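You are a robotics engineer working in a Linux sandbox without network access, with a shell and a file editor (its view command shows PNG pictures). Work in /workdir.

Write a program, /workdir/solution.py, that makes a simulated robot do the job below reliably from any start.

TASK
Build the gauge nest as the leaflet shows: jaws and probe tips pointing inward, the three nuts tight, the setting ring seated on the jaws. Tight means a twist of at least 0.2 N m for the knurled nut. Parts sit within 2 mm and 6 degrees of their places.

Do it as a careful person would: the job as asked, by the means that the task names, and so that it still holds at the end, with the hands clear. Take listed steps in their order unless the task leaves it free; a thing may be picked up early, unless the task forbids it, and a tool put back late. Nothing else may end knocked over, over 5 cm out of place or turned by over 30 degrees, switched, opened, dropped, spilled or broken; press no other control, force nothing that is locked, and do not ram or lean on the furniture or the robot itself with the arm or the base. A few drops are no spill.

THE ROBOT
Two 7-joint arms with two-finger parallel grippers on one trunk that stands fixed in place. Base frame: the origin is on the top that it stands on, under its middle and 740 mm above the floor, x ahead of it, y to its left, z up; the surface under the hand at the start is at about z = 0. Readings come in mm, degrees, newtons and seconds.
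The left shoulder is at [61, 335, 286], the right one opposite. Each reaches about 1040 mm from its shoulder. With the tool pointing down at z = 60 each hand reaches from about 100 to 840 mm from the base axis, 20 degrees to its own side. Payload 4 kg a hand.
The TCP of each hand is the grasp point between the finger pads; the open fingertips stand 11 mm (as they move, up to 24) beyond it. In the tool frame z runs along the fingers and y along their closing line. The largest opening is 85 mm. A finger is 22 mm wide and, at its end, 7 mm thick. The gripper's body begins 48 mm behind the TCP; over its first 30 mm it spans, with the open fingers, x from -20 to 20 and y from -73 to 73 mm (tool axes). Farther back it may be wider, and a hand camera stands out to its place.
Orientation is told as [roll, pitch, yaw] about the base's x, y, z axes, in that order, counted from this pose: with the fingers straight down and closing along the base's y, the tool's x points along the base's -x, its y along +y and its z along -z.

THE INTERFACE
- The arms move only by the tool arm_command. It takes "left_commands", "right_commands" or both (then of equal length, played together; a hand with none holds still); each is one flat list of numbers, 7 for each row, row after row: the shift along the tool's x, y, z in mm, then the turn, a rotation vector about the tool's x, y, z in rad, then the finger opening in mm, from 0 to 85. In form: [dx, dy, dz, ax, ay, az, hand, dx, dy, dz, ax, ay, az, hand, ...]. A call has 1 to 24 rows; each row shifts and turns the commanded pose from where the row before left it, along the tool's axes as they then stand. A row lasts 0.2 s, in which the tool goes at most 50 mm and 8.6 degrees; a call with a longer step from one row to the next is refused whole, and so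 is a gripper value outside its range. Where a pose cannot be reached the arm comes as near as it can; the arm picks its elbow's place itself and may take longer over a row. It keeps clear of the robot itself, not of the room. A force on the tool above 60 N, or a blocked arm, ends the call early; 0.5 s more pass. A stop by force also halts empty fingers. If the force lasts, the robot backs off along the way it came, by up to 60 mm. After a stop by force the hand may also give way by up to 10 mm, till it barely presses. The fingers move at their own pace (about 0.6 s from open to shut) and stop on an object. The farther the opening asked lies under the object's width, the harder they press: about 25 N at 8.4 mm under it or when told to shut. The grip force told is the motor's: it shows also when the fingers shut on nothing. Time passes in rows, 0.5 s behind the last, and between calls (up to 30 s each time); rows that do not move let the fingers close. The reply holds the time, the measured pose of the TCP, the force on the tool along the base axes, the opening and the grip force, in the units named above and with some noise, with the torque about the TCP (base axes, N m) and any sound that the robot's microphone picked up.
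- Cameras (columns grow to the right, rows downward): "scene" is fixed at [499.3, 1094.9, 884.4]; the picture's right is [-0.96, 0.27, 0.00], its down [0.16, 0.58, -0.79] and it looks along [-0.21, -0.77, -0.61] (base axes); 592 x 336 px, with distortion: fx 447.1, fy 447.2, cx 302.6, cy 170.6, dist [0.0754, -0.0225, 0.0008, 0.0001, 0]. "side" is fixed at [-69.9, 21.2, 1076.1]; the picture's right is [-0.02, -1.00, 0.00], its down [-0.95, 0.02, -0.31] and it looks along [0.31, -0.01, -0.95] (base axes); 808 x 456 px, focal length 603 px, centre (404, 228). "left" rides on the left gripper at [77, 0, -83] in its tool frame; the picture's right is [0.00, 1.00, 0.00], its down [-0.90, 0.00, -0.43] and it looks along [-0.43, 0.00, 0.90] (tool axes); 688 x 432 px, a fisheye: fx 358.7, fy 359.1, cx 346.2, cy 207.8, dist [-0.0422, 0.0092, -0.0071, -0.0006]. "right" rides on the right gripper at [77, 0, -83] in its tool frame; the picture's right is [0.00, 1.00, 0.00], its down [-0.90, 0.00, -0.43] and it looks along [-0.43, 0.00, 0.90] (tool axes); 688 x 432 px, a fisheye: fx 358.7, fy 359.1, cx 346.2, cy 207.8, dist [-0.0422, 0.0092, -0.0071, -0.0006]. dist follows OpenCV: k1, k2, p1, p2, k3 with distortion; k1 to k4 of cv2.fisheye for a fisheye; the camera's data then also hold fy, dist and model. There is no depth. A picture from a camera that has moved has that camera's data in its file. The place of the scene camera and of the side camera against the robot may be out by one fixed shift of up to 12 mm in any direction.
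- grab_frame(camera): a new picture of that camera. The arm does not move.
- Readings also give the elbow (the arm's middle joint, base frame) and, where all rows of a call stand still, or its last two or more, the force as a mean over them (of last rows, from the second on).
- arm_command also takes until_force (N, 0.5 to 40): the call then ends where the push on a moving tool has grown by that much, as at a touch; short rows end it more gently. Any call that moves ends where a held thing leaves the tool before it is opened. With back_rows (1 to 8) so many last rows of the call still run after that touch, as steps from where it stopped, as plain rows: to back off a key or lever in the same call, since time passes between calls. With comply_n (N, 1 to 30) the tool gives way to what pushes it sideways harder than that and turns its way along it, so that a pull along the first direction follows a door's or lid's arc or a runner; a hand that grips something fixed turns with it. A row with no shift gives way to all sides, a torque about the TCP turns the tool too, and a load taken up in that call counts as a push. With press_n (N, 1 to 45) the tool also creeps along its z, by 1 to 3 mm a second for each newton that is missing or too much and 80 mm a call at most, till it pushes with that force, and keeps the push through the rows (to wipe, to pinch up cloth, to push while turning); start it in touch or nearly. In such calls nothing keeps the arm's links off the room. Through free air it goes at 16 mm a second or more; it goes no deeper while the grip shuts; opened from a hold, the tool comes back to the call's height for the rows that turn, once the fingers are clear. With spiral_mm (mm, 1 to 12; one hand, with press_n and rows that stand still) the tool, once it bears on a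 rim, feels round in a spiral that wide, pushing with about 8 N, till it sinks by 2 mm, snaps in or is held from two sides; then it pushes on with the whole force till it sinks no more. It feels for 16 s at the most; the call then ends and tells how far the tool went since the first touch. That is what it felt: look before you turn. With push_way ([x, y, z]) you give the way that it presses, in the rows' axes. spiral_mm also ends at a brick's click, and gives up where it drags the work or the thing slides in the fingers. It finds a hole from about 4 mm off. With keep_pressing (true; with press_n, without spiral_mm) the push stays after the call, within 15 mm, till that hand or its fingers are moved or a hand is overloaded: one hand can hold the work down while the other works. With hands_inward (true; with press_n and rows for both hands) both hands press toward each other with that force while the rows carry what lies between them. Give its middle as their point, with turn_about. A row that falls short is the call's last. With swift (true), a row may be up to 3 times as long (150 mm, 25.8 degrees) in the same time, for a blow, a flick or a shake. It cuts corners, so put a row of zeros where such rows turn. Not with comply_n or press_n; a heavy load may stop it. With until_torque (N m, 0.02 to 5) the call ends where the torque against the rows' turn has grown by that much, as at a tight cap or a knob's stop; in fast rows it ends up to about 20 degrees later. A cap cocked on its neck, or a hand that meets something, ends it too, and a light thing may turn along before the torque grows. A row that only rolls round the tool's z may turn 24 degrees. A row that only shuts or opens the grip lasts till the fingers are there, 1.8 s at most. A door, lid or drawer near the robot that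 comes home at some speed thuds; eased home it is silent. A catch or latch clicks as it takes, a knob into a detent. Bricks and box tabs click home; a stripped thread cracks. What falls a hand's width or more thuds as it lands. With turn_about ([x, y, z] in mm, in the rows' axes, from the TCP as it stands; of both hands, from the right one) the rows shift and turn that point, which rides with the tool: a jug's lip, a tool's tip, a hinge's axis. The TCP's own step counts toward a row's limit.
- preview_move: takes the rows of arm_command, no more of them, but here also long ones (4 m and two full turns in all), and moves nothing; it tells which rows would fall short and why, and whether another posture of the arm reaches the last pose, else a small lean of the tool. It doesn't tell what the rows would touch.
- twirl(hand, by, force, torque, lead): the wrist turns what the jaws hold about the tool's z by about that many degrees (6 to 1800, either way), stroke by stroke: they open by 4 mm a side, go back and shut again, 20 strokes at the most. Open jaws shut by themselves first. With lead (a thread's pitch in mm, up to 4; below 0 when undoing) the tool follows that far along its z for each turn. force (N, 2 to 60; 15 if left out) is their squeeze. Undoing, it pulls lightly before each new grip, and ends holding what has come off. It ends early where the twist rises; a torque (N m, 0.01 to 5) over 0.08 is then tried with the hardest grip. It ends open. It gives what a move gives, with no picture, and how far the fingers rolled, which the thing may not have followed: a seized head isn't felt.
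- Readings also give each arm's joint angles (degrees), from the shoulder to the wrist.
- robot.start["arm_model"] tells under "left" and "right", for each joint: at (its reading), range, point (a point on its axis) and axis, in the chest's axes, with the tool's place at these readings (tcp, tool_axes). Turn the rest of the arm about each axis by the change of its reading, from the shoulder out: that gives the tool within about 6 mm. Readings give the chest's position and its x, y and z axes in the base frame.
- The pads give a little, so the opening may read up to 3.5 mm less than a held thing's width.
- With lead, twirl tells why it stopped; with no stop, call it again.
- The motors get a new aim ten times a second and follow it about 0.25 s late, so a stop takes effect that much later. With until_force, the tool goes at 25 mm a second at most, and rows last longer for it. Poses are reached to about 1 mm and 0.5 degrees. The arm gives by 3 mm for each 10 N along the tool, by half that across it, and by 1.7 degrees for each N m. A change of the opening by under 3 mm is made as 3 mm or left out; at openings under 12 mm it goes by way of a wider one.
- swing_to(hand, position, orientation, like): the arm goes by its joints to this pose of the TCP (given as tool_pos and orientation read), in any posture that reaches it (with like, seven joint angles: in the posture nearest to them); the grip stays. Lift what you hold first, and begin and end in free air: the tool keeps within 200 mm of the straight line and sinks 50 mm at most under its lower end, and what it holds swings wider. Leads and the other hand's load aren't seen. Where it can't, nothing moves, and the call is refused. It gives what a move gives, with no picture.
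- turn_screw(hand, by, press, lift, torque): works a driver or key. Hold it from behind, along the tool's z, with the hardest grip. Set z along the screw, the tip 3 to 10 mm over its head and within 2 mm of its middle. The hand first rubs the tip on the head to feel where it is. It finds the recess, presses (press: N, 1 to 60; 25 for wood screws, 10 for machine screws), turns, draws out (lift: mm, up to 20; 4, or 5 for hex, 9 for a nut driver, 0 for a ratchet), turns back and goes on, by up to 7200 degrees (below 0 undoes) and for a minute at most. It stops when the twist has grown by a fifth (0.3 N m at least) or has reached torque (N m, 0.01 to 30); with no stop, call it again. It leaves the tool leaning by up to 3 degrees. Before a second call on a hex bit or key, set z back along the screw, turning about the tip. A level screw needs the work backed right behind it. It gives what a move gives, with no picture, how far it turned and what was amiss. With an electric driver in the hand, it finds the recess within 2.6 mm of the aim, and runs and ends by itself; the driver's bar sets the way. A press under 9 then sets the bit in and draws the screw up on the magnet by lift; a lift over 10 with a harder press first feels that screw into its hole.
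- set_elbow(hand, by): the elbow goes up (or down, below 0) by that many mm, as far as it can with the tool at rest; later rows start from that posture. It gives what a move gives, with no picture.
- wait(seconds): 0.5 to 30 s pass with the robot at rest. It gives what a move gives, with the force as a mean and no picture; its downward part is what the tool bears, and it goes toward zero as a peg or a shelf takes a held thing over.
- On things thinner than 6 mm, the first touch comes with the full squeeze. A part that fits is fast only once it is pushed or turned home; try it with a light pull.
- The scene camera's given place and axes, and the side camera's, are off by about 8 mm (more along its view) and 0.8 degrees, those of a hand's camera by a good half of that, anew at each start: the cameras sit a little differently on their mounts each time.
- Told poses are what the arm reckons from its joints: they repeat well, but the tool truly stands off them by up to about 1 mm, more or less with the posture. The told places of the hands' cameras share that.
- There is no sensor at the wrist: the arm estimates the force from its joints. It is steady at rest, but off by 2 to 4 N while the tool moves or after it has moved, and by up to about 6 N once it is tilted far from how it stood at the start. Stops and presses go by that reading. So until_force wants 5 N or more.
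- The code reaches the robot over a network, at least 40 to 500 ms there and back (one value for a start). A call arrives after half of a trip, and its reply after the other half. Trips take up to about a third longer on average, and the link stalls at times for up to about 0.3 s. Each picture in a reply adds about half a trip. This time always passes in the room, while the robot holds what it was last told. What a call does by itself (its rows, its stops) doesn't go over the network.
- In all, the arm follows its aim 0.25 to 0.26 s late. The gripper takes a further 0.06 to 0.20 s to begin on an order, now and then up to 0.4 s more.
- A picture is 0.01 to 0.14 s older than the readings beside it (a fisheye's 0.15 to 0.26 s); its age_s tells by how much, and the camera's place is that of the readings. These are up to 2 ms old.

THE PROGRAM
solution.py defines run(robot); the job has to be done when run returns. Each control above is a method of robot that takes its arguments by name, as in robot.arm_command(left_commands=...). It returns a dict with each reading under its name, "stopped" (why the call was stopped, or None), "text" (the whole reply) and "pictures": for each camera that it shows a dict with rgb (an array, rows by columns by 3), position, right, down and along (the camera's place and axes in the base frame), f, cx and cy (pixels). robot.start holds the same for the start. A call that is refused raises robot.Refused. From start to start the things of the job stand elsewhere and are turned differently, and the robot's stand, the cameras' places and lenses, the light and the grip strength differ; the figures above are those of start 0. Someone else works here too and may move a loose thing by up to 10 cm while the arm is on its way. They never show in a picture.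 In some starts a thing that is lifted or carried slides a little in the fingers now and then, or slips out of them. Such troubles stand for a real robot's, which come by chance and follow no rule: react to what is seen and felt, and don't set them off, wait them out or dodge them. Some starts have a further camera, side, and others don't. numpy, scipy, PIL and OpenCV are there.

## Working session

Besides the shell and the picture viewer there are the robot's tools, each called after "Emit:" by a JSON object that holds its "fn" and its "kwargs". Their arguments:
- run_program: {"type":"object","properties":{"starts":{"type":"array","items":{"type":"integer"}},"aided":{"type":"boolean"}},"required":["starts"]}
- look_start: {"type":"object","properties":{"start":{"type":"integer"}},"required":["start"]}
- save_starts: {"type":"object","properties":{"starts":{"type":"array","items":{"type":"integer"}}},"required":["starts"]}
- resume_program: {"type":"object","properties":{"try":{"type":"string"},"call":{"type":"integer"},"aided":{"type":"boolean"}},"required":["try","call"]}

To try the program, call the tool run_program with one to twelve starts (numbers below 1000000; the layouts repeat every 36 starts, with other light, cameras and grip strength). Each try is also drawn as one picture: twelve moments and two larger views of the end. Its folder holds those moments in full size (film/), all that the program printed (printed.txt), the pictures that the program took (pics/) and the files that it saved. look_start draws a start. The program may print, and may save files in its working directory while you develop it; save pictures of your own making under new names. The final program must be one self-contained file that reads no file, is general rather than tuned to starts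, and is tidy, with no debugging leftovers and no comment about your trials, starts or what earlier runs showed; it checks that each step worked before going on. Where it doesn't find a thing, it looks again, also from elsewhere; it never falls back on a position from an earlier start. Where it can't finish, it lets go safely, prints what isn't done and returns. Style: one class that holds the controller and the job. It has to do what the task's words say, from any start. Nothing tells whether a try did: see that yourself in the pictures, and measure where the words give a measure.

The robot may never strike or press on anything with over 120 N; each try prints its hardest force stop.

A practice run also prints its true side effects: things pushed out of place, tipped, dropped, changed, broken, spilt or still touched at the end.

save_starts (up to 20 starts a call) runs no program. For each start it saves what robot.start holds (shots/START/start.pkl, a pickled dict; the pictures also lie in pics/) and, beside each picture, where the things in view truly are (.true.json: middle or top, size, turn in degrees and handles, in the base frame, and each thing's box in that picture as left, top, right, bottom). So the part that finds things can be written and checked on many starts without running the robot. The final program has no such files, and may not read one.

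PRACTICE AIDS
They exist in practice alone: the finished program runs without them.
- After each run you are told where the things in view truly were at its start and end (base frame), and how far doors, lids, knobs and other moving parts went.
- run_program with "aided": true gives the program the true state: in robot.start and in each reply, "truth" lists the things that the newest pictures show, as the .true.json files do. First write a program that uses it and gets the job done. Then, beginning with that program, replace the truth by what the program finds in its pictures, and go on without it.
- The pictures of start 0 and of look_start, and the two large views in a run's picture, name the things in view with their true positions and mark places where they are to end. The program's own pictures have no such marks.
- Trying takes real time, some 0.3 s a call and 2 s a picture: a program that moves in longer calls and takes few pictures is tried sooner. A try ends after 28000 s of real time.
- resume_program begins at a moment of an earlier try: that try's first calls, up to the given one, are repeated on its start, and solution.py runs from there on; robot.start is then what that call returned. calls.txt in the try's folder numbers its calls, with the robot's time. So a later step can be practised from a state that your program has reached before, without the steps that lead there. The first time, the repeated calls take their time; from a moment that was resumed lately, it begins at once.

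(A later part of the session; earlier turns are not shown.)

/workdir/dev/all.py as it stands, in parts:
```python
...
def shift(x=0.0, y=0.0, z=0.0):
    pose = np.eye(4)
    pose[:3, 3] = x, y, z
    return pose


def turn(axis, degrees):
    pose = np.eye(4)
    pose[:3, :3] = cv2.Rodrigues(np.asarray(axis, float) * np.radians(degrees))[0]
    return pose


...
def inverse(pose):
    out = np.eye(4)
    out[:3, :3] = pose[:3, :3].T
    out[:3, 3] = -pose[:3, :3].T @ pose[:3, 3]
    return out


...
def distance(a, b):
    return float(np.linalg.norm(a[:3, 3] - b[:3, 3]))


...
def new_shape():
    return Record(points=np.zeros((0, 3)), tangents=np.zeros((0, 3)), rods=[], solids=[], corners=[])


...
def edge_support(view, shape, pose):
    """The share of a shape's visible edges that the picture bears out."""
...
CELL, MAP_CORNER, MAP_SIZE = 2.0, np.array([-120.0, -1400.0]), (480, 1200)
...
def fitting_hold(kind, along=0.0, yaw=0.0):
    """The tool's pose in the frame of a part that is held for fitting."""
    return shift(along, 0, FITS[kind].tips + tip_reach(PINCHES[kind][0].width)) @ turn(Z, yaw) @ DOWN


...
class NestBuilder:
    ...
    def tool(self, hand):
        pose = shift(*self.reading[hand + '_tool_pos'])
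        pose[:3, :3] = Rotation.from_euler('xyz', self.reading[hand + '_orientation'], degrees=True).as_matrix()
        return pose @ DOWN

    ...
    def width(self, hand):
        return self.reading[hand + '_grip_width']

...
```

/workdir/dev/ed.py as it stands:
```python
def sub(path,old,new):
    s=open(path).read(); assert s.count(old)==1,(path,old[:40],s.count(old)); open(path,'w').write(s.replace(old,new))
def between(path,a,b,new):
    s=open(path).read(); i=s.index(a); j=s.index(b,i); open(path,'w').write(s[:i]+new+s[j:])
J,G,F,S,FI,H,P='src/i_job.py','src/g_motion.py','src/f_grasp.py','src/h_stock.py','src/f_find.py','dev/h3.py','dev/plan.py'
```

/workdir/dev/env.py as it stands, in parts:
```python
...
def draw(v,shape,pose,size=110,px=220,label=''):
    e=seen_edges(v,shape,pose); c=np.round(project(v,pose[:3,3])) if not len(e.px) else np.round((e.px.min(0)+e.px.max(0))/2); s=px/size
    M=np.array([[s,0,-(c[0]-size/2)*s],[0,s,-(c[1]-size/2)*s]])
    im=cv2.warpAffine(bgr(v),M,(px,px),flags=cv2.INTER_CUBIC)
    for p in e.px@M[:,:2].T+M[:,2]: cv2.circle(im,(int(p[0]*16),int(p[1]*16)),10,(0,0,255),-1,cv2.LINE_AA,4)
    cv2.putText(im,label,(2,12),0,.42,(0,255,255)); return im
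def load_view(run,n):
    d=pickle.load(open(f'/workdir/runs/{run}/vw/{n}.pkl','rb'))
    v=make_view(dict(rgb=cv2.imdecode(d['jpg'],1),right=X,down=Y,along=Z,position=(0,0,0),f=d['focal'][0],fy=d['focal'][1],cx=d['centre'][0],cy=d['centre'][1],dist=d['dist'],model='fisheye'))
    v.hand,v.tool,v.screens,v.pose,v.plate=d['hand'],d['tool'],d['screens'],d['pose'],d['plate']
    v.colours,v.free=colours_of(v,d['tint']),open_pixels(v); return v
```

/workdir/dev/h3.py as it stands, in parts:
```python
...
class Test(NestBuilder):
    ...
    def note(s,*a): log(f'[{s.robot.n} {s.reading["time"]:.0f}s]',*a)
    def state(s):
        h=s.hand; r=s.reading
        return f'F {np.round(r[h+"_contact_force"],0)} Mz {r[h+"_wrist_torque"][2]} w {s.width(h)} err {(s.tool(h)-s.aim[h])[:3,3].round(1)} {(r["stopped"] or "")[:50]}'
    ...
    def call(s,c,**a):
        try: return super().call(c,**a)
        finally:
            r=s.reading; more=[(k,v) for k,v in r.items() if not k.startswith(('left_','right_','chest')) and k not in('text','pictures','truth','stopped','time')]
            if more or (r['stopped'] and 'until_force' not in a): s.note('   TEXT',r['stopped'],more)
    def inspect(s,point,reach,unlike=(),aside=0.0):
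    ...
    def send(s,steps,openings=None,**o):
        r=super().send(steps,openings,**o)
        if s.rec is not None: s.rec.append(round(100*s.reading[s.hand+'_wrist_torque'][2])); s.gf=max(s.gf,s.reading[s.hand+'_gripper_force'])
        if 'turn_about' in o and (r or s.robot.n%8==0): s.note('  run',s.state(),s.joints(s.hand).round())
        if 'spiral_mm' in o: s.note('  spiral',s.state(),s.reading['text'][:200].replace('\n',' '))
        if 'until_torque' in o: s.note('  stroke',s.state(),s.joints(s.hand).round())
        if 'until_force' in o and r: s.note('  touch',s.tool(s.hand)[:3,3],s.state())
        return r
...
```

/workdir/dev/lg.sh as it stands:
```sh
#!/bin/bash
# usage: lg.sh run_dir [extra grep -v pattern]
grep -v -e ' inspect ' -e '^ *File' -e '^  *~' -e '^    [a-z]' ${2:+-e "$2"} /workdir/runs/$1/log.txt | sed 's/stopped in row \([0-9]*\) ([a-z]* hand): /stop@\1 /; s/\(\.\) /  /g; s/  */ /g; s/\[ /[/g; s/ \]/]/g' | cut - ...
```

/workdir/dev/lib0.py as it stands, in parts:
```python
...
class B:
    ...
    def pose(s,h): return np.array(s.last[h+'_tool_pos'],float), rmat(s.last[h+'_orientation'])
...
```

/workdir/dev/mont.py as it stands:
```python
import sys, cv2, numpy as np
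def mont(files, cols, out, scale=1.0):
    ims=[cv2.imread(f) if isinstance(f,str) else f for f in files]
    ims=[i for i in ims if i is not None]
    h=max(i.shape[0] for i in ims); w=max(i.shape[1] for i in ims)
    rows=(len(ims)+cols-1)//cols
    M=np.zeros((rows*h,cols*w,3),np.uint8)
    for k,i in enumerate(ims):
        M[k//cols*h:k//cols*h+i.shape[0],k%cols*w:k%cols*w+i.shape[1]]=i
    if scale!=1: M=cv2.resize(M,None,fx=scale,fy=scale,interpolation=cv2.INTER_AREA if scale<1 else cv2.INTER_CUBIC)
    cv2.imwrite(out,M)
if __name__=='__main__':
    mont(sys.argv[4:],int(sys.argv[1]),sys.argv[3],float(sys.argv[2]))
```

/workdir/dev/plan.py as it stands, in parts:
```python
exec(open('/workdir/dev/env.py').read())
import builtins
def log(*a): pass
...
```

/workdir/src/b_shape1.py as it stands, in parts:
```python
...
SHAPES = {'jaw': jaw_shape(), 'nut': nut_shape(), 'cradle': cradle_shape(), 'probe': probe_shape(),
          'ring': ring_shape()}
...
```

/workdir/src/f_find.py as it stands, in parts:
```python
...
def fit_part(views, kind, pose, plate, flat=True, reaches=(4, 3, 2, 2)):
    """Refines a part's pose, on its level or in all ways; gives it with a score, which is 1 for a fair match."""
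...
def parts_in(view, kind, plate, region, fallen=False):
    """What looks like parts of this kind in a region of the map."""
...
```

```bash
cd /workdir; dev/lg.sh 015_start1 '\] plate\|lifted\| run F\|\] release\|refine.* 0\.[0-3]' | sed -n '12,200p' | cut -c1-175
```

```text
[21 77s] park right [350 -330 320.] [-90.6 -6.8 -80.3 104.6 -7 76.7 -167.7]
[24 86s] TEXT None [("left joints allow a turn about the tool's z of", [70.0, -360.0])]
[27 93s] TEXT None [("left joints allow a turn about the tool's z of", [260.0, -270.0])]
[30 100s] TEXT None [("left joints allow a turn about the tool's z of", [340.0, -80.0])]
[31 100s] calibrate left True [-1.4 1.4 0.9 -0 0.1 -0.5] [338.27 211.54 0] -0.13
[32 103s] TEXT None [("left joints allow a turn about the tool's z of", [340.0, -80.0])]
[35 116s] TEXT None [("left joints allow a turn about the tool's z of", [110.0, -360.0])]
[36 116s] refine jaw [-0.7 1.7 0 0 0 -0.2] 1.08 None
[37 118s] TEXT None [("left joints allow a turn about the tool's z of", [110.0, -360.0])]
[38 120s] TEXT None [("left joints allow a turn about the tool's z of", [110.0, -360.0])]
[39 121s] TEXT None [("left joints allow a turn about the tool's z of", [110.0, -360.0])]
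[40 123s] TEXT None [("left joints allow a turn about the tool's z of", [110.0, -360.0])]
[42 126s] TEXT None [("left joints allow a turn about the tool's z of", [160.0, -340.0])]
[43 127s] TEXT None [("left joints allow a turn about the tool's z of", [160.0, -340.0])]
[44 127s] hold [0.2 0.7 0.8 -0 0.2 0.2] sup 0.82
[44 127s] plate [-1.3 1.6 0.4 -0 0.1 0.1] sup 0.82
[45 128s] TEXT None [("left joints allow a turn about the tool's z of", [160.0, -340.0])]
[46 129s] TEXT stop@3 the force on the tool changed by as much as was asked; the commanded pose now lies on the row's line, as far along as the tool g
[46 129s] touch [309.9 164.7 63.4] F [-2 -3 -3.] Mz -0.04 w 22.0 err [0 0 0.] stop@3 the force on the too
[47 134s] TEXT stop@3 it sank and bears again, or is held from two sides; the commanded pose is now the measured one [("left joints allow a turn about
[47 134s] spiral F [-1 -0 -0.] Mz 0.11 w 20.6 err [0 0 0.] stop@3 it sank and bears ag time: 133.9 left_tool_pos: [309.7, 162.8, 49.8] left_orientatio
[48 151s] TEXT None [("left joints allow a turn about the tool's z of", [160.0, -340.0]), ('the left tool went since the first touch', [-0.5, -0.1, 0.
[48 151s] spiral F [8 9 6.] Mz -0.13 w 20.6 err [-0.5 0 0] time: 151.2 left_tool_pos: [309.2, 162.8, 49.8] left_orientation: [0.2, -1.0, 59.9] left_co
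[48 151s] lower False [2.8 -0.4 -11.8 -0.2 -0.9 -0.2]
[49 152s] TEXT None [("left joints allow a turn about the tool's z of", [160.0, -340.0])]
[50 153s] TEXT None [("left joints allow a turn about the tool's z of", [160.0, -340.0])]
[51 154s] TEXT None [("left joints allow a turn about the tool's z of", [160.0, -340.0])]
[52 154s] hold [-1.1 -0 -5.3 -0 -3.5 0.9] sup 0.27
[52 154s] plate [-1.1 1.5 0.5 0 0 -0] sup 0.80
[53 155s] TEXT None [("left joints allow a turn about the tool's z of", [160.0, -340.0])]
[54 156s] TEXT stop@2 the force on the tool changed by as much as was asked; the commanded pose now lies on the row's line, as far along as the tool g
[54 156s] touch [313 167.2 71.6] F [-0 -1 1.] Mz -0.11 w 20.6 err [0 0 0.] stop@2 the force on the too
[55 162s] TEXT stop@3 it sank and bears again, or is held from two sides; the commanded pose is now the measured one [("left joints allow a turn about
[55 162s] spiral F [-0 -2 -0.] Mz -0.02 w 20.6 err [0 0 0.] stop@3 it sank and bears ag time: 162.2 left_tool_pos: [309.4, 164.1, 49.9] left_orientati
[56 168s] TEXT stop@3 it sank and bears again, or is held from two sides; the commanded pose is now the measured one [("left joints allow a turn about
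[56 168s] spiral F [-1 -1 0.] Mz -0.03 w 20.6 err [0 0 0.] stop@3 it sank and bears ag time: 168.5 left_tool_pos: [309.4, 163.3, 49.7] left_orientatio
[56 168s] lower False [5.6 -0.3 -6.1 0.2 -2.5 -0.2]
[57 170s] TEXT None [("left joints allow a turn about the tool's z of", [160.0, -340.0])]
[58 170s] TEXT None [("left joints allow a turn about the tool's z of", [160.0, -340.0])]
[59 171s] TEXT None [("left joints allow a turn about the tool's z of", [160.0, -340.0])]
[60 171s] hold [-0.5 0.1 0.1 0 2.6 -0.1] sup 0.29
[60 171s] plate [-0.9 1.7 0.4 -0.1 0 0.1] sup 0.89
[61 172s] TEXT None [("left joints allow a turn about the tool's z of", [160.0, -340.0])]
[62 173s] TEXT stop@2 the force on the tool changed by as much as was asked; the commanded pose now lies on the row's line, as far along as the tool g
[62 173s] touch [312.4 166.7 72.2] F [-0 -0 -1.] Mz 0.16 w 20.6 err [0 0 0.] stop@2 the force on the too
[63 179s] TEXT stop@3 it sank and bears again, or is held from two sides; the commanded pose is now the measured one [("left joints allow a turn about
[63 179s] spiral F [-0 -1 1.] Mz 0.12 w 20.6 err [0 0 0.] stop@3 it sank and bears ag time: 179.2 left_tool_pos: [309.1, 163.8, 49.6] left_orientation
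[64 186s] TEXT stop@3 it sank and bears again, or is held from two sides; the commanded pose is now the measured one [("left joints allow a turn about
[64 186s] spiral F [-1 0 0.] Mz -0.08 w 20.6 err [0 0 0.] stop@3 it sank and bears ag time: 185.6 left_tool_pos: [308.6, 163.5, 49.4] left_orientation
[64 186s] lower False [5 0.8 -6.1 0.2 -0.8 0.1]
[65 187s] TEXT None [("left joints allow a turn about the tool's z of", [160.0, -340.0])]
[65 187s] SETBACK a jaw does not go onto its seat
[66 187s] TEXT None [("left joints allow a turn about the tool's z of", [160.0, -340.0])]
[67 188s] TEXT None [("left joints allow a turn about the tool's z of", [170.0, -340.0])]
[69 192s] TEXT None [("left joints allow a turn about the tool's z of", [140.0, -340.0])]
[70 194s] TEXT stop@5 the force on the tool changed by as much as was asked; the commanded pose now lies on the row's line, as far along as the tool g
[70 194s] touch [480.2 379.7 37.4] F [-1 -1 1.] Mz 0.02 w 20.6 err [0 0 0.] stop@5 the force on the too
[70 194s] release [480 380 0.] None
[71 195s] TEXT None [("left joints allow a turn about the tool's z of", [140.0, -340.0])]
[72 196s] TEXT None [("left joints allow a turn about the tool's z of", [140.0, -330.0])]
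[72 196s] PICK left jaw [480 380 0.] tilt 0 w 22 cost 43 seat 2
[73 197s] TEXT None [("left joints allow a turn about the tool's z of", [140.0, -330.0])]
[75 199s] TEXT None [("left joints allow a turn about the tool's z of", [140.0, -330.0])]
[76 199s] refine jaw [0 0 0 0 0 0.] 0.54 None
[76 199s] SETBACK a jaw is no longer where it was seen
[76 199s] PICK left jaw [480 384 0.] tilt 0 w 22 cost 42 seat 2
[77 201s] TEXT None [("left joints allow a turn about the tool's z of", [140.0, -330.0])]
[79 202s] TEXT None [("left joints allow a turn about the tool's z of", [140.0, -330.0])]
[81 203s] TEXT None [("left joints allow a turn about the tool's z of", [140.0, -330.0])]
[82 206s] TEXT None [("left joints allow a turn about the tool's z of", [140.0, -330.0])]
[83 207s] TEXT None [("left joints allow a turn about the tool's z of", [140.0, -330.0])]
[84 208s] TEXT None [("left joints allow a turn about the tool's z of", [140.0, -330.0])]
[86 212s] TEXT None [("left joints allow a turn about the tool's z of", [160.0, -340.0])]
[87 213s] TEXT None [("left joints allow a turn about the tool's z of", [160.0, -340.0])]
[88 213s] hold [0 0.7 0.5 -0 0.7 0.3] sup 0.85
[88 213s] plate [-1.1 1.7 0.5 -0.1 0.1 0] sup 0.84
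[89 214s] TEXT None [("left joints allow a turn about the tool's z of", [160.0, -340.0])]
[90 216s] TEXT stop@8 the force on the tool changed by as much as was asked; the commanded pose now lies on the row's line, as far along as the tool g
[90 216s] touch [310.7 165.4 38.5] F [-3 -1 1.] Mz 0.04 w 22.0 err [0 0 0.] stop@8 the force on the too
[90 216s] lower True [-0.1 -0.4 -0.1 0 0.1 -0]
[90 216s] release [311 168 13.] 2
[91 217s] TEXT None [("left joints allow a turn about the tool's z of", [160.0, -340.0])]
[92 219s] TEXT None [("left joints allow a turn about the tool's z of", [180.0, -350.0])]
[93 220s] TEXT None [("left joints allow a turn about the tool's z of", [180.0, -350.0])]
[94 220s] sits jaw True [-0.4 -0.8 -0.4 0.7 0.9 -0.2] 0.92 share 0.97
[94 220s] PICK left jaw [374 376 0.] tilt 0 w 22 cost 54 seat 1
[95 221s] TEXT None [("left joints allow a turn about the tool's z of", [180.0, -350.0])]
[97 224s] TEXT None [("left joints allow a turn about the tool's z of", [200.0, -300.0])]
[98 224s] refine jaw [0 -0.3 0 0 0 0.4] 1.11 None
[99 225s] TEXT None [("left joints allow a turn about the tool's z of", [190.0, -300.0])]
[100 228s] TEXT None [("left joints allow a turn about the tool's z of", [190.0, -300.0])]
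[101 229s] TEXT None [("left joints allow a turn about the tool's z of", [190.0, -300.0])]
[102 230s] TEXT None [("left joints allow a turn about the tool's z of", [200.0, -300.0])]
[104 233s] TEXT None [("left joints allow a turn about the tool's z of", [210.0, -300.0])]
[105 234s] TEXT None [("left joints allow a turn about the tool's z of", [210.0, -300.0])]
[106 234s] hold [-0.4 -0.8 1.2 0 0.3 0.4] sup 0.81
[106 234s] plate [-1.5 0.7 0.6 -0 -0 0.2] sup 0.91
[107 235s] TEXT None [("left joints allow a turn about the tool's z of", [210.0, -300.0])]
[108 237s] TEXT stop@8 the force on the tool changed by as much as was asked; the commanded pose now lies on the row's line, as far along as the tool 
[108 237s] touch [310.5 259.7 38.2] F [-2 -1 0.] Mz 0.11 w 22.0 err [0 0 0.] stop@8 the force on the too
[108 237s] lower True [-0.1 -0.3 -0.4 0.1 0.2 -0.1]
[108 237s] release [311 258 13.] 1
[109 239s] TEXT None [("left joints allow a turn about the tool's z of", [210.0, -300.0])]
[110 240s] TEXT None [("left joints allow a turn about the tool's z of", [230.0, -320.0])]
[111 241s] TEXT None [("left joints allow a turn about the tool's z of", [230.0, -320.0])]
[112 241s] sits jaw True [0 -0.1 -1.5 -0.9 -0.1 0.8] 1.17 share 1.00
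[112 241s] PICK left jaw [210 380 0.] tilt 28 w 22 cost 49 MOVE
[113 242s] TEXT None [("left joints allow a turn about the tool's z of", [230.0, -320.0])]
[115 246s] TEXT None [("left joints allow a turn about the tool's z of", [260.0, -290.0])]
[116 246s] refine jaw [-1.8 -0.6 0 0 0 0.7] 1.0 None
[117 247s] TEXT None [("left joints allow a turn about the tool's z of", [260.0, -290.0])]
[118 249s] TEXT None [("left joints allow a turn about the tool's z of", [260.0, -290.0])]
[119 251s] TEXT None [("left joints allow a turn about the tool's z of", [260.0, -290.0])]
[120 252s] TEXT None [("left joints allow a turn about the tool's z of", [260.0, -300.0])]
[122 256s] TEXT None [("left joints allow a turn about the tool's z of", [230.0, -240.0])]
[123 258s] TEXT None [("left joints allow a turn about the tool's z of", [230.0, -240.0])]
[123 258s] release [420 380 0.] None
[124 258s] TEXT None [("left joints allow a turn about the tool's z of", [230.0, -240.0])]
[125 260s] TEXT None [("left joints allow a turn about the tool's z of", [230.0, -240.0])]
[125 260s] PICK left jaw [420 380 0.] tilt 0 w 22 cost 80 seat 0
[126 261s] TEXT None [("left joints allow a turn about the tool's z of", [230.0, -240.0])]
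[128 264s] TEXT None [("left joints allow a turn about the tool's z of", [240.0, -250.0])]
[129 264s] refine jaw [0.7 -0.5 0 0 0 -0] 1.09 None
[130 266s] TEXT None [("left joints allow a turn about the tool's z of", [230.0, -250.0])]
[131 268s] TEXT None [("left joints allow a turn about the tool's z of", [230.0, -250.0])]
[132 269s] TEXT None [("left joints allow a turn about the tool's z of", [230.0, -250.0])]
[133 271s] TEXT None [("left joints allow a turn about the tool's z of", [240.0, -250.0])]
[135 280s] TEXT None [("left joints allow a turn about the tool's z of", [80.0, -360.0])]
[136 281s] TEXT None [("left joints allow a turn about the tool's z of", [80.0, -360.0])]
[137 281s] hold [0 -0.8 0.1 0 -0.2 0.4] sup 0.89
[137 281s] plate [-0.2 1 0.5 0 0.1 0.3] sup 0.85
[138 282s] TEXT None [("left joints allow a turn about the tool's z of", [80.0, -360.0])]
[139 284s] TEXT None [("left joints allow a turn about the tool's z of", [80.0, -360.0])]
[139 284s] lower True [-0.4 -0.1 0.1 -0.2 0.1 -0.2]
[139 284s] release [390 213 12.] 0
[140 285s] TEXT None [("left joints allow a turn about the tool's z of", [80.0, -360.0])]
[141 287s] TEXT None [("left joints allow a turn about the tool's z of", [80.0, -360.0])]
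[142 288s] TEXT None [("left joints allow a turn about the tool's z of", [80.0, -360.0])]
[143 288s] sits jaw True [0.3 0.1 0.6 0.1 0.4 0.1] 1.03 share 1.00
[143 288s] PICK left nut [479 70 0.] tilt 0 w 26 cost 49 seat 2
[144 290s] TEXT None [("left joints allow a turn about the tool's z of", [80.0, -360.0])]
[146 292s] TEXT None [("left joints allow a turn about the tool's z of", [80.0, -360.0])]
[147 292s] refine nut [0.2 1.7 0 0 0 0] 1.06 None
[148 294s] TEXT None [("left joints allow a turn about the tool's z of", [80.0, -360.0])]
[149 296s] TEXT None [("left joints allow a turn about the tool's z of", [80.0, -360.0])]
[150 297s] TEXT None [("left joints allow a turn about the tool's z of", [80.0, -360.0])]
[151 299s] TEXT None [("left joints allow a turn about the tool's z of", [80.0, -360.0])]
[152 301s] TEXT stopped (left hand): the held thing left the tool; the commanded pose is now the measured one [('heard', 'thud'), ('stopped (left hand
[152 301s] SETBACK a nut slipped out of the fingers
[154 303s] TEXT None [("left joints allow a turn about the tool's z of", [120.0, -360.0])]
[157 312s] TEXT None [("left joints allow a turn about the tool's z of", [240.0, -230.0])]
[158 312s] refine nut [0.4 -0.6 0 0 0 -0] 0.86 None
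[160 316s] TEXT None [("left joints allow a turn about the tool's z of", [250.0, -190.0])]
[163 324s] TEXT None [("left joints allow a turn about the tool's z of", [50.0, -310.0])]
[164 324s] sits jaw True [-1.1 -1.1 -0.7 0.5 0.8 0.6] 1.12 share 1.00
[164 324s] sits jaw True [0.6 1.2 -0.3 2.2 0.1 0.1] 1.12 share 1.00
[164 324s] sits jaw True [0.6 0.7 -0.2 1.1 0.9 -0.1] 1.01 share 0.96
[164 324s] PICK left nut [428 93 0.] tilt 0 w 26 cost 45 seat 2
[165 326s] TEXT None [("left joints allow a turn about the tool's z of", [50.0, -310.0])]
[167 329s] TEXT None [("left joints allow a turn about the tool's z of", [100.0, -360.0])]
[168 329s] refine nut [0.4 0.7 0 0 0 0] 1.05 None
[169 331s] TEXT None [("left joints allow a turn about the tool's z of", [100.0, -360.0])]
[170 334s] TEXT None [("left joints allow a turn about the tool's z of", [100.0, -360.0])]
[171 335s] TEXT None [("left joints allow a turn about the tool's z of", [100.0, -360.0])]
[172 336s] TEXT stop@4 the held thing left the tool; the commanded pose is now the measured one [("left joints allow a turn about the tool's z of", [1
[172 336s] SETBACK a nut slipped out of the fingers
[174 339s] TEXT None [("left joints allow a turn about the tool's z of", [90.0, -360.0])]
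[177 347s] TEXT None [("left joints allow a turn about the tool's z of", [210.0, -260.0])]
[178 347s] refine nut [-0.7 -0 0 -0 0 -0] 0.72 None
[180 357s] TEXT None [("left joints allow a turn about the tool's z of", [320.0, -100.0])]
[183 361s] TEXT None [("left joints allow a turn about the tool's z of", [310.0, -90.0])]
[186 366s] TEXT None [("left joints allow a turn about the tool's z of", [340.0, -100.0])]
[189 374s] TEXT None [("left joints allow a turn about the tool's z of", [220.0, -220.0])]
[190 374s] sits jaw True [-1.1 -1.1 -0.8 0.8 0.2 -0.1] 1.05 share 1.00
[190 374s] sits jaw True [0.5 1 -0.4 0.4 0.6 -0.2] 1.09 share 1.00
[190 374s] sits jaw True [0.2 0.6 -0.3 0.6 1.2 0.1] 1.04 share 0.97
[190 374s] PICK left nut [299 -59 0.] tilt 0 w 26 cost 46 seat 0
[191 376s] TEXT None [("left joints allow a turn about the tool's z of", [220.0, -220.0])]
[193 379s] TEXT None [("left joints allow a turn about the tool's z of", [200.0, -260.0])]
[194 379s] refine nut [2.7 0.7 0 0 0 0] 0.94 None
[195 381s] TEXT None [("left joints allow a turn about the tool's z of", [200.0, -260.0])]
[196 384s] TEXT None [("left joints allow a turn about the tool's z of", [200.0, -260.0])]
[197 385s] TEXT None [("left joints allow a turn about the tool's z of", [200.0, -260.0])]
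[198 386s] TEXT None [("left joints allow a turn about the tool's z of", [200.0, -260.0])]
[200 390s] TEXT None [("left joints allow a turn about the tool's z of", [260.0, -220.0])]
[201 391s] TEXT None [("left joints allow a turn about the tool's z of", [260.0, -220.0])]
[202 391s] hold [0.3 0.6 0.7 0 -0.3 -0] sup 0.85
[202 391s] plate [-1.7 0 0.4 0 -0 0.3] sup 0.78
[203 392s] TEXT None [("left joints allow a turn about the tool's z of", [260.0, -220.0])]
```

```bash
cd /workdir && python3 - <<'EOF'
exec(open('dev/ed.py').read())
sub(H,"and k not in('text','pictures','truth','stopped','time')]","and k not in('text','pictures','truth','stopped','time') and 'allow a turn' not in k and not k.startswith('stopped')]")
sub(H,"            if more or (r['stopped'] and 'until_force' not in a): s.note('   TEXT',r['stopped'],more)","            if more or (r['stopped'] and 'until_force' not in a): s.note('   TEXT',(r['stopped'] or '')[:70],more)")
sub(H,"s.note('  spiral',s.state(),s.reading['text'][:200].replace('\\n',' '))","s.note('  spiral',s.tool(s.hand)[:3,3],s.state()[:40])")
sub(H,"s.note('  touch',s.tool(s.hand)[:3,3],s.state())","s.note('  touch',s.tool(s.hand)[:3,3],'w',s.width(s.hand))")
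EOF
cat > dev/lg.sh <<'EOF'
#!/bin/bash
# usage: lg.sh run_dir [extra grep -v pattern]
grep -v -e ' inspect ' -e '^ *File' -e '^  *~' -e '^    [a-z]' -e 'TEXT None \[("[a-z]* joints allow' -e 'TEXT.*the force on the tool changed' ${2:+-e "$2"} /workdir/runs/$1/log.txt | sed 's/stopped in row \([0-9]*\) ([a-z]* hand): /stop@\1 /; s/\(\.\) /  /g; s/  */ /g; s/\[ /[/g; s/ \]/]/g; s/; the commanded.*//; s/ F \[.*stop@.*//; s/-0 /0 /g' | cut -c1-${W:-150}
EOF
W=260 dev/lg.sh 015_start1 '\] *plate\|lifted\| run F\|\] *release\|refine.* 0\.[0-3]\|sits jaw' | awk -F'[[ ]' '$2>202'
```

```text
[204 394s] touch [400.7 211.9 60.8]
[204 394s] lower True [0.1 0.5 0 0.2 0.1 -0]
[209 398s] sits nut True [-0.3 -0.5 -0.1 -1 -0.7 0] 1.07 share 1.00
[288 608s] nip True 33.3 -10 -11 -11 -11 -15 -2 20 16 17 12 -5 -15 1 2 16 -6 -11 -11 -11 -10 -16 19 37 25 9 17 24 5 -15 -8 -9 -16
[291 610s] sits nut True [0.1 -0.1 0.4 -0.5 -1.1 -0] 1.11 share 1.00
[291 610s] PICK left nut [370 -75 0.] tilt 0 w 26 cost 51 seat 2
[303 629s] hold [0.2 0.6 0.8 0 0.3 0] sup 0.94
[305 632s] touch [305.5 156.3 61.3]
[305 632s] lower True [-0.4 0.2 -0.4 0.2 0 -0]
[310 637s] sits nut True [0.1 -0.8 -0.6 -1.2 2.1 0] 0.94 share 1.00
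[389 846s] nip True 33.3 -15 -15 -15 -15 -14 23 -7 6 17 -2 -12 14 15 24 24 -12 -18 -18 -18 -18 -14 18 -4 7 8 12 12 5 7 5 9 -2
[392 849s] sits nut True [0.5 0 -0.3 -0.3 1 0] 0.94 share 1.00
[392 849s] PICK left nut [477 41 14.] tilt 52 w 26 cost 404 MOVE
[397 858s] SETBACK a nut is no longer where it was seen
[406 877s] refine nut [-1.3 1.7 0 0 0 0] 1.16 None
[406 877s] PICK left nut [417 90 0.] tilt 0 w 26 cost 52 seat 1
[410 882s] SETBACK a nut lies otherwise than it seemed from afar
[410 882s] PICK left nut [417 93 3.] tilt 17 w 26 cost 54 seat 1
[414 886s] refine nut [4.9 1.6 -1.1 4.5 -15.3 -2.6] 0.98 None
[414 886s] SETBACK a nut lies otherwise than it seemed from afar
[414 886s] PICK left nut [418 89 0.] tilt 1 w 26 cost 59 seat 1
[426 902s] hold [-0.2 0.6 -0.5 0 0.1 -0] sup 0.46
[428 904s] lower True [0.4 -0.2 3.3 -0.1 0 0.1]
[433 909s] sits nut True [-0.5 0.1 -0.6 0.5 2 0] 0.71 share 1.00
[496 1103s] nip False 33.3 -14 -12 -11 -12 -12 -15 -2 -17 -18 -9 -3 -5 -12 -11 13 11
[516 1132s] nip False 33.3 -2 -2 -2 -2 -2 -8 -8 -18 -6 -16 -14 -22 -22 -7 -12 -12
[536 1160s] nip False 33.3 -9 -9 -9 -9 -8 1 -7 -17 -19 -8 -23 -20 -22 -13 -9 -7
[558 1198s] nip False 33.3 -9 -9 -9 -10 -9 -21 -10 -11 -9 -4 -21 -20 -18 -27 -10 -10
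[583 1248s] nip False 33.3 -14 -15 -15 -15 -15 -5 -8 -27 -7 -2 -10 -29 -28 -13 -10 -10
[586 1251s] sits nut True [-0.4 -0.5 -0.8 -0.4 0.3 -0] 0.67 share 1.00
[586 1251s] SETBACK a nut does not draw tight
[649 1446s] nip False 33.4 -24 -24 -24 -24 -23 -15 -17 -25 -20 -11 -22 -16 -25 -23 -11 -12
[669 1474s] nip False 33.4 -22 -22 -23 -22 -22 -19 -25 -11 -12 -14 -12 -17 -34 -22 -17 -17
[689 1503s] nip False 33.4 -18 -18 -18 -18 -20 -10 -31 -18 -11 -11 -19 -27 -7 -23 -14 -14
[711 1540s] nip False 33.4 -26 -26 -25 -26 -30 -18 -9 -12 -27 -15 -26 -11 -28 -25 -4 -4
[736 1592s] nip False 33.5 -15 -14 -14 -14 -15 -31 -38 -19 -33 -13 -31 -16 -33 -21 -12 -14
[739 1594s] sits nut False [-0.7 -0.8 -0.2 -1 0.8 -0] 0.62 share 1.00
[739 1594s] SETBACK a nut has left its stud
[745 1604s] refine nut [-2.1 7.5 11.4 24.6 3.9 0.6] 0.84 None
[745 1604s] PICK left nut [305 270 23.] tilt 25 w 26 cost 81 seat 1
[749 1610s] refine nut [-2.8 1.8 1.2 10.2 23.1 -0.8] 0.82 None
[749 1610s] SETBACK a nut lies otherwise than it seemed from afar
[749 1610s] PICK left nut [305 267 23.] tilt 1 w 26 cost 90 seat 1
[761 1625s] hold [0.4 0.7 0.7 0 -1.2 -0] sup 0.70
[763 1627s] lower True [0 0 3.2 0 -0.2 0.2]
[768 1632s] sits nut False [0.4 0.4 -0.5 0.3 -1.2 0] 0.56 share 1.00
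[768 1632s] SETBACK a nut is not on its seat
[774 1643s] refine nut [-0.5 -2.3 10.4 5.2 3.6 0.6] 0.66 None
[780 1657s] PICK left nut [305 268 22.] tilt 6 w 26 cost 79 seat 1
[792 1672s] hold [0 0 0 0 0 0.] sup 0.36
[792 1672s] SETBACK a nut has slid out of its place in the fingers
[799 1682s] PICK left nut [440 360 0.] tilt 0 w 26 cost 45 seat 1
[811 1694s] hold [-0.2 0.6 -0.2 0 1.1 -0] sup 0.50
[813 1697s] touch [306.1 267.3 63.8]
[813 1697s] lower True [-0.3 0.3 -1.6 -0.1 -0.1 0.2]
[818 1702s] sits nut False [-1 -0.3 -0.4 -0.5 1.6 -0] 0.59 share 1.00
[818 1702s] SETBACK a nut is not on its seat
[824 1712s] refine nut [1.1 6 -14.7 -2.4 -7.2 -1.2] 0.76 None
[830 1727s] PICK left nut [304 268 41.] tilt 38 w 26 cost 432 MOVE
[834 1736s] SETBACK a nut lies otherwise than it seemed from afar
[834 1736s] PICK left nut [304 268 39.] tilt 38 w 26 cost 417 MOVE
[838 1742s] refine nut [1.5 1.2 0 0 0 0.4] 0.69 None
[838 1742s] SETBACK a nut is no longer where it was seen
[844 1754s] refine nut [-3.8 -2.2 -14 -4.2 -8.9 -0.7] 0.79 None
[844 1754s] refine nut [1 5.5 -14.2 -4.7 -8.6 -0.7] 0.78 None
[847 1770s] refine nut [0.5 5.2 -14.3 -3.4 2 -0.9] 0.86 None
[847 1770s] PICK left nut [305 268 40.] tilt 38 w 26 cost 416 MOVE
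[851 1781s] refine nut [-0.6 -0.2 0 0 0 -0.4] 0.61 None
[864 1813s] park left [135 754 320.] [-104.3 20.2 -34.9 83.1 11.7 80.1 169]
[864 1813s] END ['1 x fit a nut', '3 x fit a cradle', '3 x fit a probe', '1 x fit a ring', '1 x tighten a nut'] cpu 80.750086889
```

```bash
cd /workdir && W=200 dev/lg.sh 015_start0 '\] *plate\|lifted\| run F\|\] *release\|refine.* 0\.[0-3]\|touch\|sits.*True\|lower True' | sed -n '3,200p'
```

```text
[25 84s] STOCK c(124,32)1.30 c(431,-290)1.24 c(500,-349)1.24 j(429,194)1.03 j(280,308)1.13 j(191,165)1.15 n(275,3)1.19 n(163,-347)1.26 n(147,-235)1.05 p(408,-204)1.38 p(302,-192)1.95 p(246,-343)1.30 r
[25 84s] PICK right jaw [191 165 0.] tilt 0 w 22 cost 68 seat 0
[29 92s] refine jaw [-1.4 1 0 0 0 1.2] 1.12 None
[37 102s] hold [0.2 0.5 0.4 0 -0.2 0.1] sup 0.86
[43 108s] PICK right jaw [280 308 0.] tilt 0 w 22 cost 60 seat 1
[47 116s] refine jaw [0.5 0.6 0 0 0 -0.1] 1.13 None
[55 133s] hold [-0.3 -0.5 0.5 0 0.5 0.2] sup 0.90
[61 140s] PICK right jaw [429 194 0.] tilt 0 w 49 cost 50 MOVE
[74 161s] PICK right jaw [280 280 0.] tilt 0 w 22 cost 54 seat 2
[86 182s] hold [-0.2 -0.4 -1.2 0 2.8 -0.1] sup 0.94
[92 189s] PICK right nut [275 3 0.] tilt 0 w 26 cost 32 seat 2
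[104 202s] hold [0 0.4 -0.2 0 -0.6 -0] sup 0.96
[254 470s] nip False 25.6 20 21 20 20 13 38 33 40 34 37 23 30 28 17 7 -10 8 9 8 8 15 15 15 24 39 29 27 28 28 28 22 7 28 29 29 29 20 36 24 34 50 43 36 34 31 33 24 9 23 24 23 23 25 34 9 7 26 37 44 36 29
[322 538s] nip True 25.6 1 -1 -1 -1 1 11 1 26 19 30 26 35 40 28 26 9 23 24 23 24 41 47 37 36 31 32 44 37 17 33 6 -3 4 4 5 5 12 32 26 24 1 25 32 30 30 25 22 8 5 5 4 4 -6 14 18 37 39 50 43 54 36 26 22 1
[325 540s] PICK left nut [147 -235 0.] tilt 0 w 26 cost 199 seat 0
[326 550s] park right [332 -429 320.] [62 -13.4 69.2 107.7 12.8 77.4 163.8]
[336 574s] calibrate left True [-0.8 2.6 -7.1 -0.4 -0.4 0.3] [338.25 111.99 0] -0.12
[340 591s] refine nut [0.4 -0.2 0 0 0 -0] 1.01 None
[340 591s] SETBACK a nut lies otherwise than it seemed from afar
[340 591s] PICK left nut [147 -236 0.] tilt 0 w 26 cost 108 seat 0
[345 606s] refine nut [1.1 -0.4 0 0 0 -0] 0.97 None
[353 626s] hold [0.4 0.3 1.1 0 -0.1 -0] sup 0.92
[471 866s] nip True 25.6 3 6 6 5 6 29 29 32 20 23 16 25 18 13 10 8 -1 0 1 -2 -1 0 11 21 14 25 34 26 20 26 26 14 7 11 10 10 5 12 7 11 30 28 23 29 18 12 20 4 3 4 4 5 -7 20 14 24 41 48 24 24 19 19 22 7
[474 868s] PICK left nut [163 -347 0.] tilt 38 w 26 cost 84 MOVE
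[479 877s] refine nut [0.5 0.6 0 0 0 -0] 0.82 None
[488 891s] PICK left nut [260 -100 0.] tilt 0 w 26 cost 62 seat 1
[500 909s] hold [0.4 0.3 1 0 -0.3 0] sup 0.90
[602 1136s] nip True 25.6 -5 -5 -5 -7 -7 17 17 15 9 9 10 15 17 15 35 5 9 6 6 4 4 38 29 28 21 10 17 5 5 28 46 15 -12 -10 -10 -9 -17 36 33 20 27 13 22 16 10 14 30 7
[605 1138s] PICK right cradle [500 -349 0.] tilt 0 w 24 cost 137 seat 1
[607 1147s] park left [134 754 320.] [-104.5 20.5 -35 82.9 11.6 80.5 169.2]
[611 1153s] refine cradle [-1.6 -0.1 0 0 0 -0.2] 1.21 None
[619 1164s] hold [0.2 0.5 0.4 0 -0.2 -0.1] sup 0.88
[625 1170s] PICK right cradle [431 -290 0.] tilt 0 w 24 cost 52 seat 2
[629 1176s] refine cradle [-0.6 -0.1 0 0 0 -0.1] 1.29 None
[637 1186s] hold [-0.7 0.5 -3.1 0 -0.6 0.1] sup 0.92
[643 1192s] PICK right cradle [124 32 0.] tilt 15 w 46 cost 63 MOVE
[656 1215s] PICK right cradle [200 0 0.] tilt 0 w 24 cost 58 seat 0
[660 1221s] refine cradle [-0.3 -1.3 0 0 0 -0.5] 1.24 None
[669 1233s] hold [0.3 0.4 0.5 0 -0.4 -0] sup 0.86
[675 1239s] PICK right probe [408 -204 7.] tilt 0 w 14 cost 56 seat 2
[687 1256s] hold [0 -0.5 0 0 2.7 0.5] sup 0.66
[693 1262s] PICK right probe [302 -192 7.] tilt 0 w 14 cost 51 seat 1
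[697 1267s] refine probe [-1.6 0 0 0 0 0.7] 1.23 None
[705 1278s] hold [0.2 0.6 0.5 0 0.3 -0.1] sup 0.70
[714 1289s] refine probe [0.7 -0.5 0 0 0 -0.4] 1.02 None
[714 1289s] SETBACK no way to grasp a probe
[714 1289s] PICK left probe [247 -343 7.] tilt 15 w 69 cost 137 MOVE
[715 1294s] park right [332 -429 320.] [61.2 -13.5 68.5 107.9 12.7 77.2 164]
[721 1307s] refine probe [-0.7 -1.2 0 0 0 3.9] 1.41 None
[721 1307s] SETBACK a probe lies otherwise than it seemed from afar
[726 1312s] refine probe [0.4 -0.2 0 0 0 0.7] 1.08 None
[726 1312s] SETBACK no way to grasp a probe
[726 1312s] PICK left probe [247 -345 7.] tilt 15 w 69 cost 106 MOVE
[740 1332s] PICK left probe [300 -80 7.] tilt 0 w 14 cost 58 seat 0
[744 1339s] SETBACK a probe is no longer where it was seen
[744 1339s] PICK left probe [295 -69 7.] tilt 0 w 14 cost 56 seat 0
[757 1360s] hold [0.3 0 0.9 0 0.6 -0.3] sup 0.60
[763 1366s] PICK left ring [449 -109 0.] tilt 0 w 80 cost 44 seat 0
[776 1384s] hold [-0.3 0.1 0 0 1.3 0] sup 0.32
[791 1412s] park left [134 754 320.] [-104.3 20.5 -34.8 82.8 11.6 80.5 169.1]
[791 1412s] END [] cpu 53.573104434
```

```bash
cd /workdir && W=200 dev/lg.sh 015_start9 '\] *plate\|lifted\| run F\|\] *release\|refine.* 0\.[0-3]\|touch\|sits.*True\|lower True\|hold' | sed -n '3,200p'; for r in 0 9; do grep -h 'sits\|lower' runs/015_start$r/log.txt | grep -A1 'lower' | grep -v '^--' | cut -d']' -f2- | paste - - | sed 's/  */ /g; s/\. / /g; s/-0 /0 /g' | tail -7; done
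```

```text
[23 81s] STOCK c(386,-323)1.21 c(421,-554)0.94 c(162,-631)1.22 j(466,-257)1.17 j(461,-21)1.18 j(94,-146)1.10 n(415,-658)1.20 n(314,-309)1.11 n(275,-731)1.22 p(437,-420)1.48 p(177,-361)1.24 p(170,-554)
[23 81s] PICK right jaw [466 -257 0.] tilt 0 w 22 cost 79 seat 2
[41 110s] PICK right jaw [461 -21 0.] tilt 0 w 22 cost 62 seat 1
[59 142s] PICK left jaw [94 -146 0.] tilt 0 w 22 cost 184 seat 0
[61 158s] park right [135 -753 320.] [-104.3 20.1 -34.9 83.5 11.6 79.8 169.2]
[71 186s] calibrate left True [-2.3 1.8 -1 -0.5 0 0] [337.59 -188.2 0] -0.1
[75 199s] refine jaw [-0.8 -0.2 0 0 0 -0.7] 1.2 None
[89 220s] PICK left nut [314 -309 0.] tilt 0 w 26 cost 64 seat 0
[93 228s] refine nut [0.8 1.6 0 0 0 -0] 0.9 None
[187 482s] nip True 43.4 -13 -14 -14 -14 -17 23 23 19 19 11 2 18 19 38 34 -18 -11 -11 -11 -11 -3 29 28 37 30 26 23 11 0 14 28 -9
[190 485s] PICK right nut [415 -658 0.] tilt 0 w 26 cost 143 seat 1
[192 495s] park left [350 330 320.] [-91.3 -7.6 -80.5 104.6 -7.5 76.7 -167.2]
[291 754s] nip True 43.7 -7 -7 -7 -7 -7 30 31 19 9 16 12 18 11 28 17 -8 -9 -9 -10 -9 4 36 50 31 26 12 15 27 23 11 19 0
[297 765s] refine nut [-0.4 -0.4 0 0 0 -0] 1.19 None
[297 765s] SETBACK no way to grasp a nut
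[297 765s] PICK right nut [275 -732 0.] tilt 0 w 26 cost 61 seat 2
[395 1022s] nip True 43.7 -11 -11 -10 -11 -21 6 27 38 27 34 37 31 23 16 3 -6 -8 -7 -7 -7 -3 12 6 14 20 25 36 17 32 20 18 -12
[398 1024s] PICK right cradle [386 -323 0.] tilt 0 w 24 cost 41 seat 0
[417 1051s] PICK right cradle [421 -554 0.] tilt 0 w 24 cost 49 seat 2
[421 1057s] refine cradle [-0.6 1 0 0 0 -0.1] 1.29 None
[435 1080s] PICK right cradle [162 -631 -0.] tilt 0 w 24 cost 76 seat 1
[440 1088s] refine cradle [-0.6 1.3 0 0 0 0.6] 1.24 None
[455 1112s] PICK right probe [437 -420 7.] tilt 0 w 14 cost 60 seat 1
[474 1140s] PICK right probe [170 -554 7.] tilt 0 w 14 cost 95 MOVE
[478 1151s] refine probe [-0.6 -0.2 0 0 0 -0.4] 1.31 None
[488 1171s] PICK right probe [420 -360 7.] tilt 0 w 14 cost 43 seat 2
[492 1174s] refine probe [0 0 0 0 0 0.] 0.53 None
[492 1174s] SETBACK a probe is no longer where it was seen
[492 1174s] PICK right probe [421 -363 7.] tilt 0 w 14 cost 42 seat 2
[511 1203s] PICK right probe [177 -361 7.] tilt 38 w 69 cost 134 MOVE
[515 1212s] SETBACK a probe lies otherwise than it seemed from afar
[517 1215s] PICK left probe [177 -365 10.] tilt 7 w 14 cost 178 seat 0
[518 1219s] park right [135 -753 320.] [-104.5 20.6 -35.3 82.8 11.9 80.6 169.1]
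[519 1220s] SETBACK no clear way for the left arm
[519 1220s] PICK left probe [177 -365 10.] tilt 7 w 14 cost 268 seat 0
[520 1221s] SETBACK no clear way for the left arm
[520 1221s] PICK right probe [177 -365 10.] tilt 38 w 14 cost 110 MOVE
[524 1229s] refine probe [1.2 -1.1 -0.1 0 0 -0.3] 0.81 None
[534 1248s] PICK right probe [420 -360 7.] tilt 0 w 14 cost 85 seat 0
[538 1263s] refine probe [-1.6 -0.8 0 0 0 2.4] 0.79 None
[553 1288s] PICK right ring [331 -436 0.] tilt 0 w 80 cost 42 seat 0
[557 1295s] refine ring [-0.1 1 0 0 0 -0] 1.27 None
[581 1347s] park right [135 -753 320.] [-104.3 20.2 -34.5 83.2 11.2 80.2 169.5]
[581 1347s] END [] cpu 47.494172118
 lower True [ 0.5 0.2 0.5 0 -0.1 0 ]	 sits cradle True [-0.8 0 -0.2 -0.1 0.3 -0.1] 1.22 share 1.00
 lower True [-0.1 0.2 -0.2 -0.2 -0.1 0.1]	 sits cradle True [ 0.5 -0.2 -0.3 -0.2 -0.1 -0.1] 1.25 share 1.00
 lower True [ 0.3 0 0.7 0 0 -0.2]	 sits cradle True [-0.6 -0.1 -0.7 -0.3 0 0.2] 1.28 share 1.00
 lower True [-0.1 0.5 -0.5 0.1 0 0 ]	 sits probe True [ 0.4 0.3 0.1 0 0.8 0.1] 1.61 share 0.93
 lower True [-0.4 0.3 0.1 0.2 0.1 0.1]	 sits probe True [-0.5 -0.7 1.2 0 0.4 -0.1] 1.85 share 0.90
 lower True [ 0 -0.4 0.1 -0.2 0.1 -0.2]	 sits probe True [-1.4 -0.2 1.6 0 0.7 0.4] 1.85 share 0.93
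 lower True [ 0.1 0.2 0.6 0 0.3 0 ]	 sits ring True [-1.3 0.3 0.9 -0.3 1.1 0 ] 1.20 share 0.99
 lower True [-0.8 -0.3 0.2 0.1 -0.1 0 ]	 sits cradle True [ 0.3 -0.6 -0.3 -0.4 0.1 0.1] 1.23 share 1.00
 lower True [-0.2 0.1 0.4 0.1 0.1 -0.1]	 sits cradle True [-0.6 -0.3 -0.7 -0.2 0.4 0 ] 1.27 share 1.00
 lower True [-0.8 0.4 -0.4 0.1 -0.1 -0.2]	 sits cradle True [ 0.4 0 0.5 -0.3 0.4 0.1] 1.15 share 1.00
 lower True [-0.1 0 -0.4 -0.1 0.1 0.2]	 sits probe True [-0.7 -0.2 1.6 0 1.1 0.1] 1.58 share 0.91
 lower True [-0.4 0.4 -0.1 -0.1 0.1 -0.1]	 sits probe True [ 0.3 0.3 0.6 0 1 -0.1] 1.65 share 0.91
 lower True [-0.4 -0.1 -0.5 0.2 0.1 0.2]	 sits probe True [-0.9 0.1 1.3 0 0.3 0 ] 1.70 share 0.91
 lower True [ 0 0.1 0.5 -0.1 0.2 0 ]	 sits ring True [-0.9 0.1 1.1 -0.2 0.7 0 ] 1.29 share 1.00
```

```bash
cd /workdir && ls runs/015_start1/vw | sort -n | tr '\n' ' ' | cut -c150-700; cat > dev/q.py <<'EOF'
exec(open('/workdir/dev/env.py').read())
ims=[];raw=[]
for n,p in ((178,(477,41)),(403,(418,89)),(406,(418,89)),(410,(418,89)),(414,(418,89)),(803,(440,360))):
    try: v=load_view('015_start1',n)
    except Exception: continue
    F=[f for f in parts_in(v,'nut',v.plate,np.ones(MAP_SIZE,bool))]; f=min(F,key=lambda f:distance(f.pose,shift(*p)))
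    m=f.pose[:3,3]*[1,1,0]
    A=fit_part([v],'nut',shift(*m),v.plate,reaches=(8,5,3,2,2)); B=fit_part([v],'nut',shift(*m+14*Z)@turn(Y,180),v.plate,reaches=(8,5,3,2,2))
    s=70*190/distance(v.pose,A[0])
    ims.append(draw(v,SHAPES['nut'],B[0],s,200,f'{n} up{A[1]:.2f} dn{B[1]:.2f}')); raw.append(draw(v,new_shape(),A[0]@shift(z=7),s,200,str(m.round())))
v=load_view('015_start1',426); P=v.tool@inverse(fitting_hold('nut'))@shift(z=14.7)@turn(Y,180)
ims.append(draw(v,SHAPES['nut'],P,110,200,'%.2f'%edge_support(v,SHAPES['nut'],P))); raw.append(draw(v,new_shape(),P@shift(z=7),110,200))
cv2.imwrite('v/a.png',np.vstack([np.hstack(ims),np.hstack(raw)]))
EOF
python3 dev/q.py
```

```text
 137.pkl 143.pkl 147.pkl 155.pkl 158.pkl 161.pkl 164.pkl 168.pkl 175.pkl 178.pkl 181.pkl 184.pkl 187.pkl 190.pkl 194.pkl 202.pkl 209.pkl 213.pkl 291.pkl 295.pkl 303.pkl 310.pkl 314.pkl 392.pkl 397.pkl 403.pkl 406.pkl 410.pkl 414.pkl 418.pkl 426.pkl 433.pkl 437.pkl 586.pkl 590.pkl 739.pkl 742.pkl 745.pkl 749.pkl 753.pkl 761.pkl 768.pkl 771.pkl 774.pkl 777.pkl 780.pkl 784.pkl 792.pkl 803.pkl 811.pkl 818.pkl 821.pkl 824.pkl 827.pkl 830.pkl 834.pkl 838.pkl 841.pkl 844.pkl 847.pkl 851.pkl 
```

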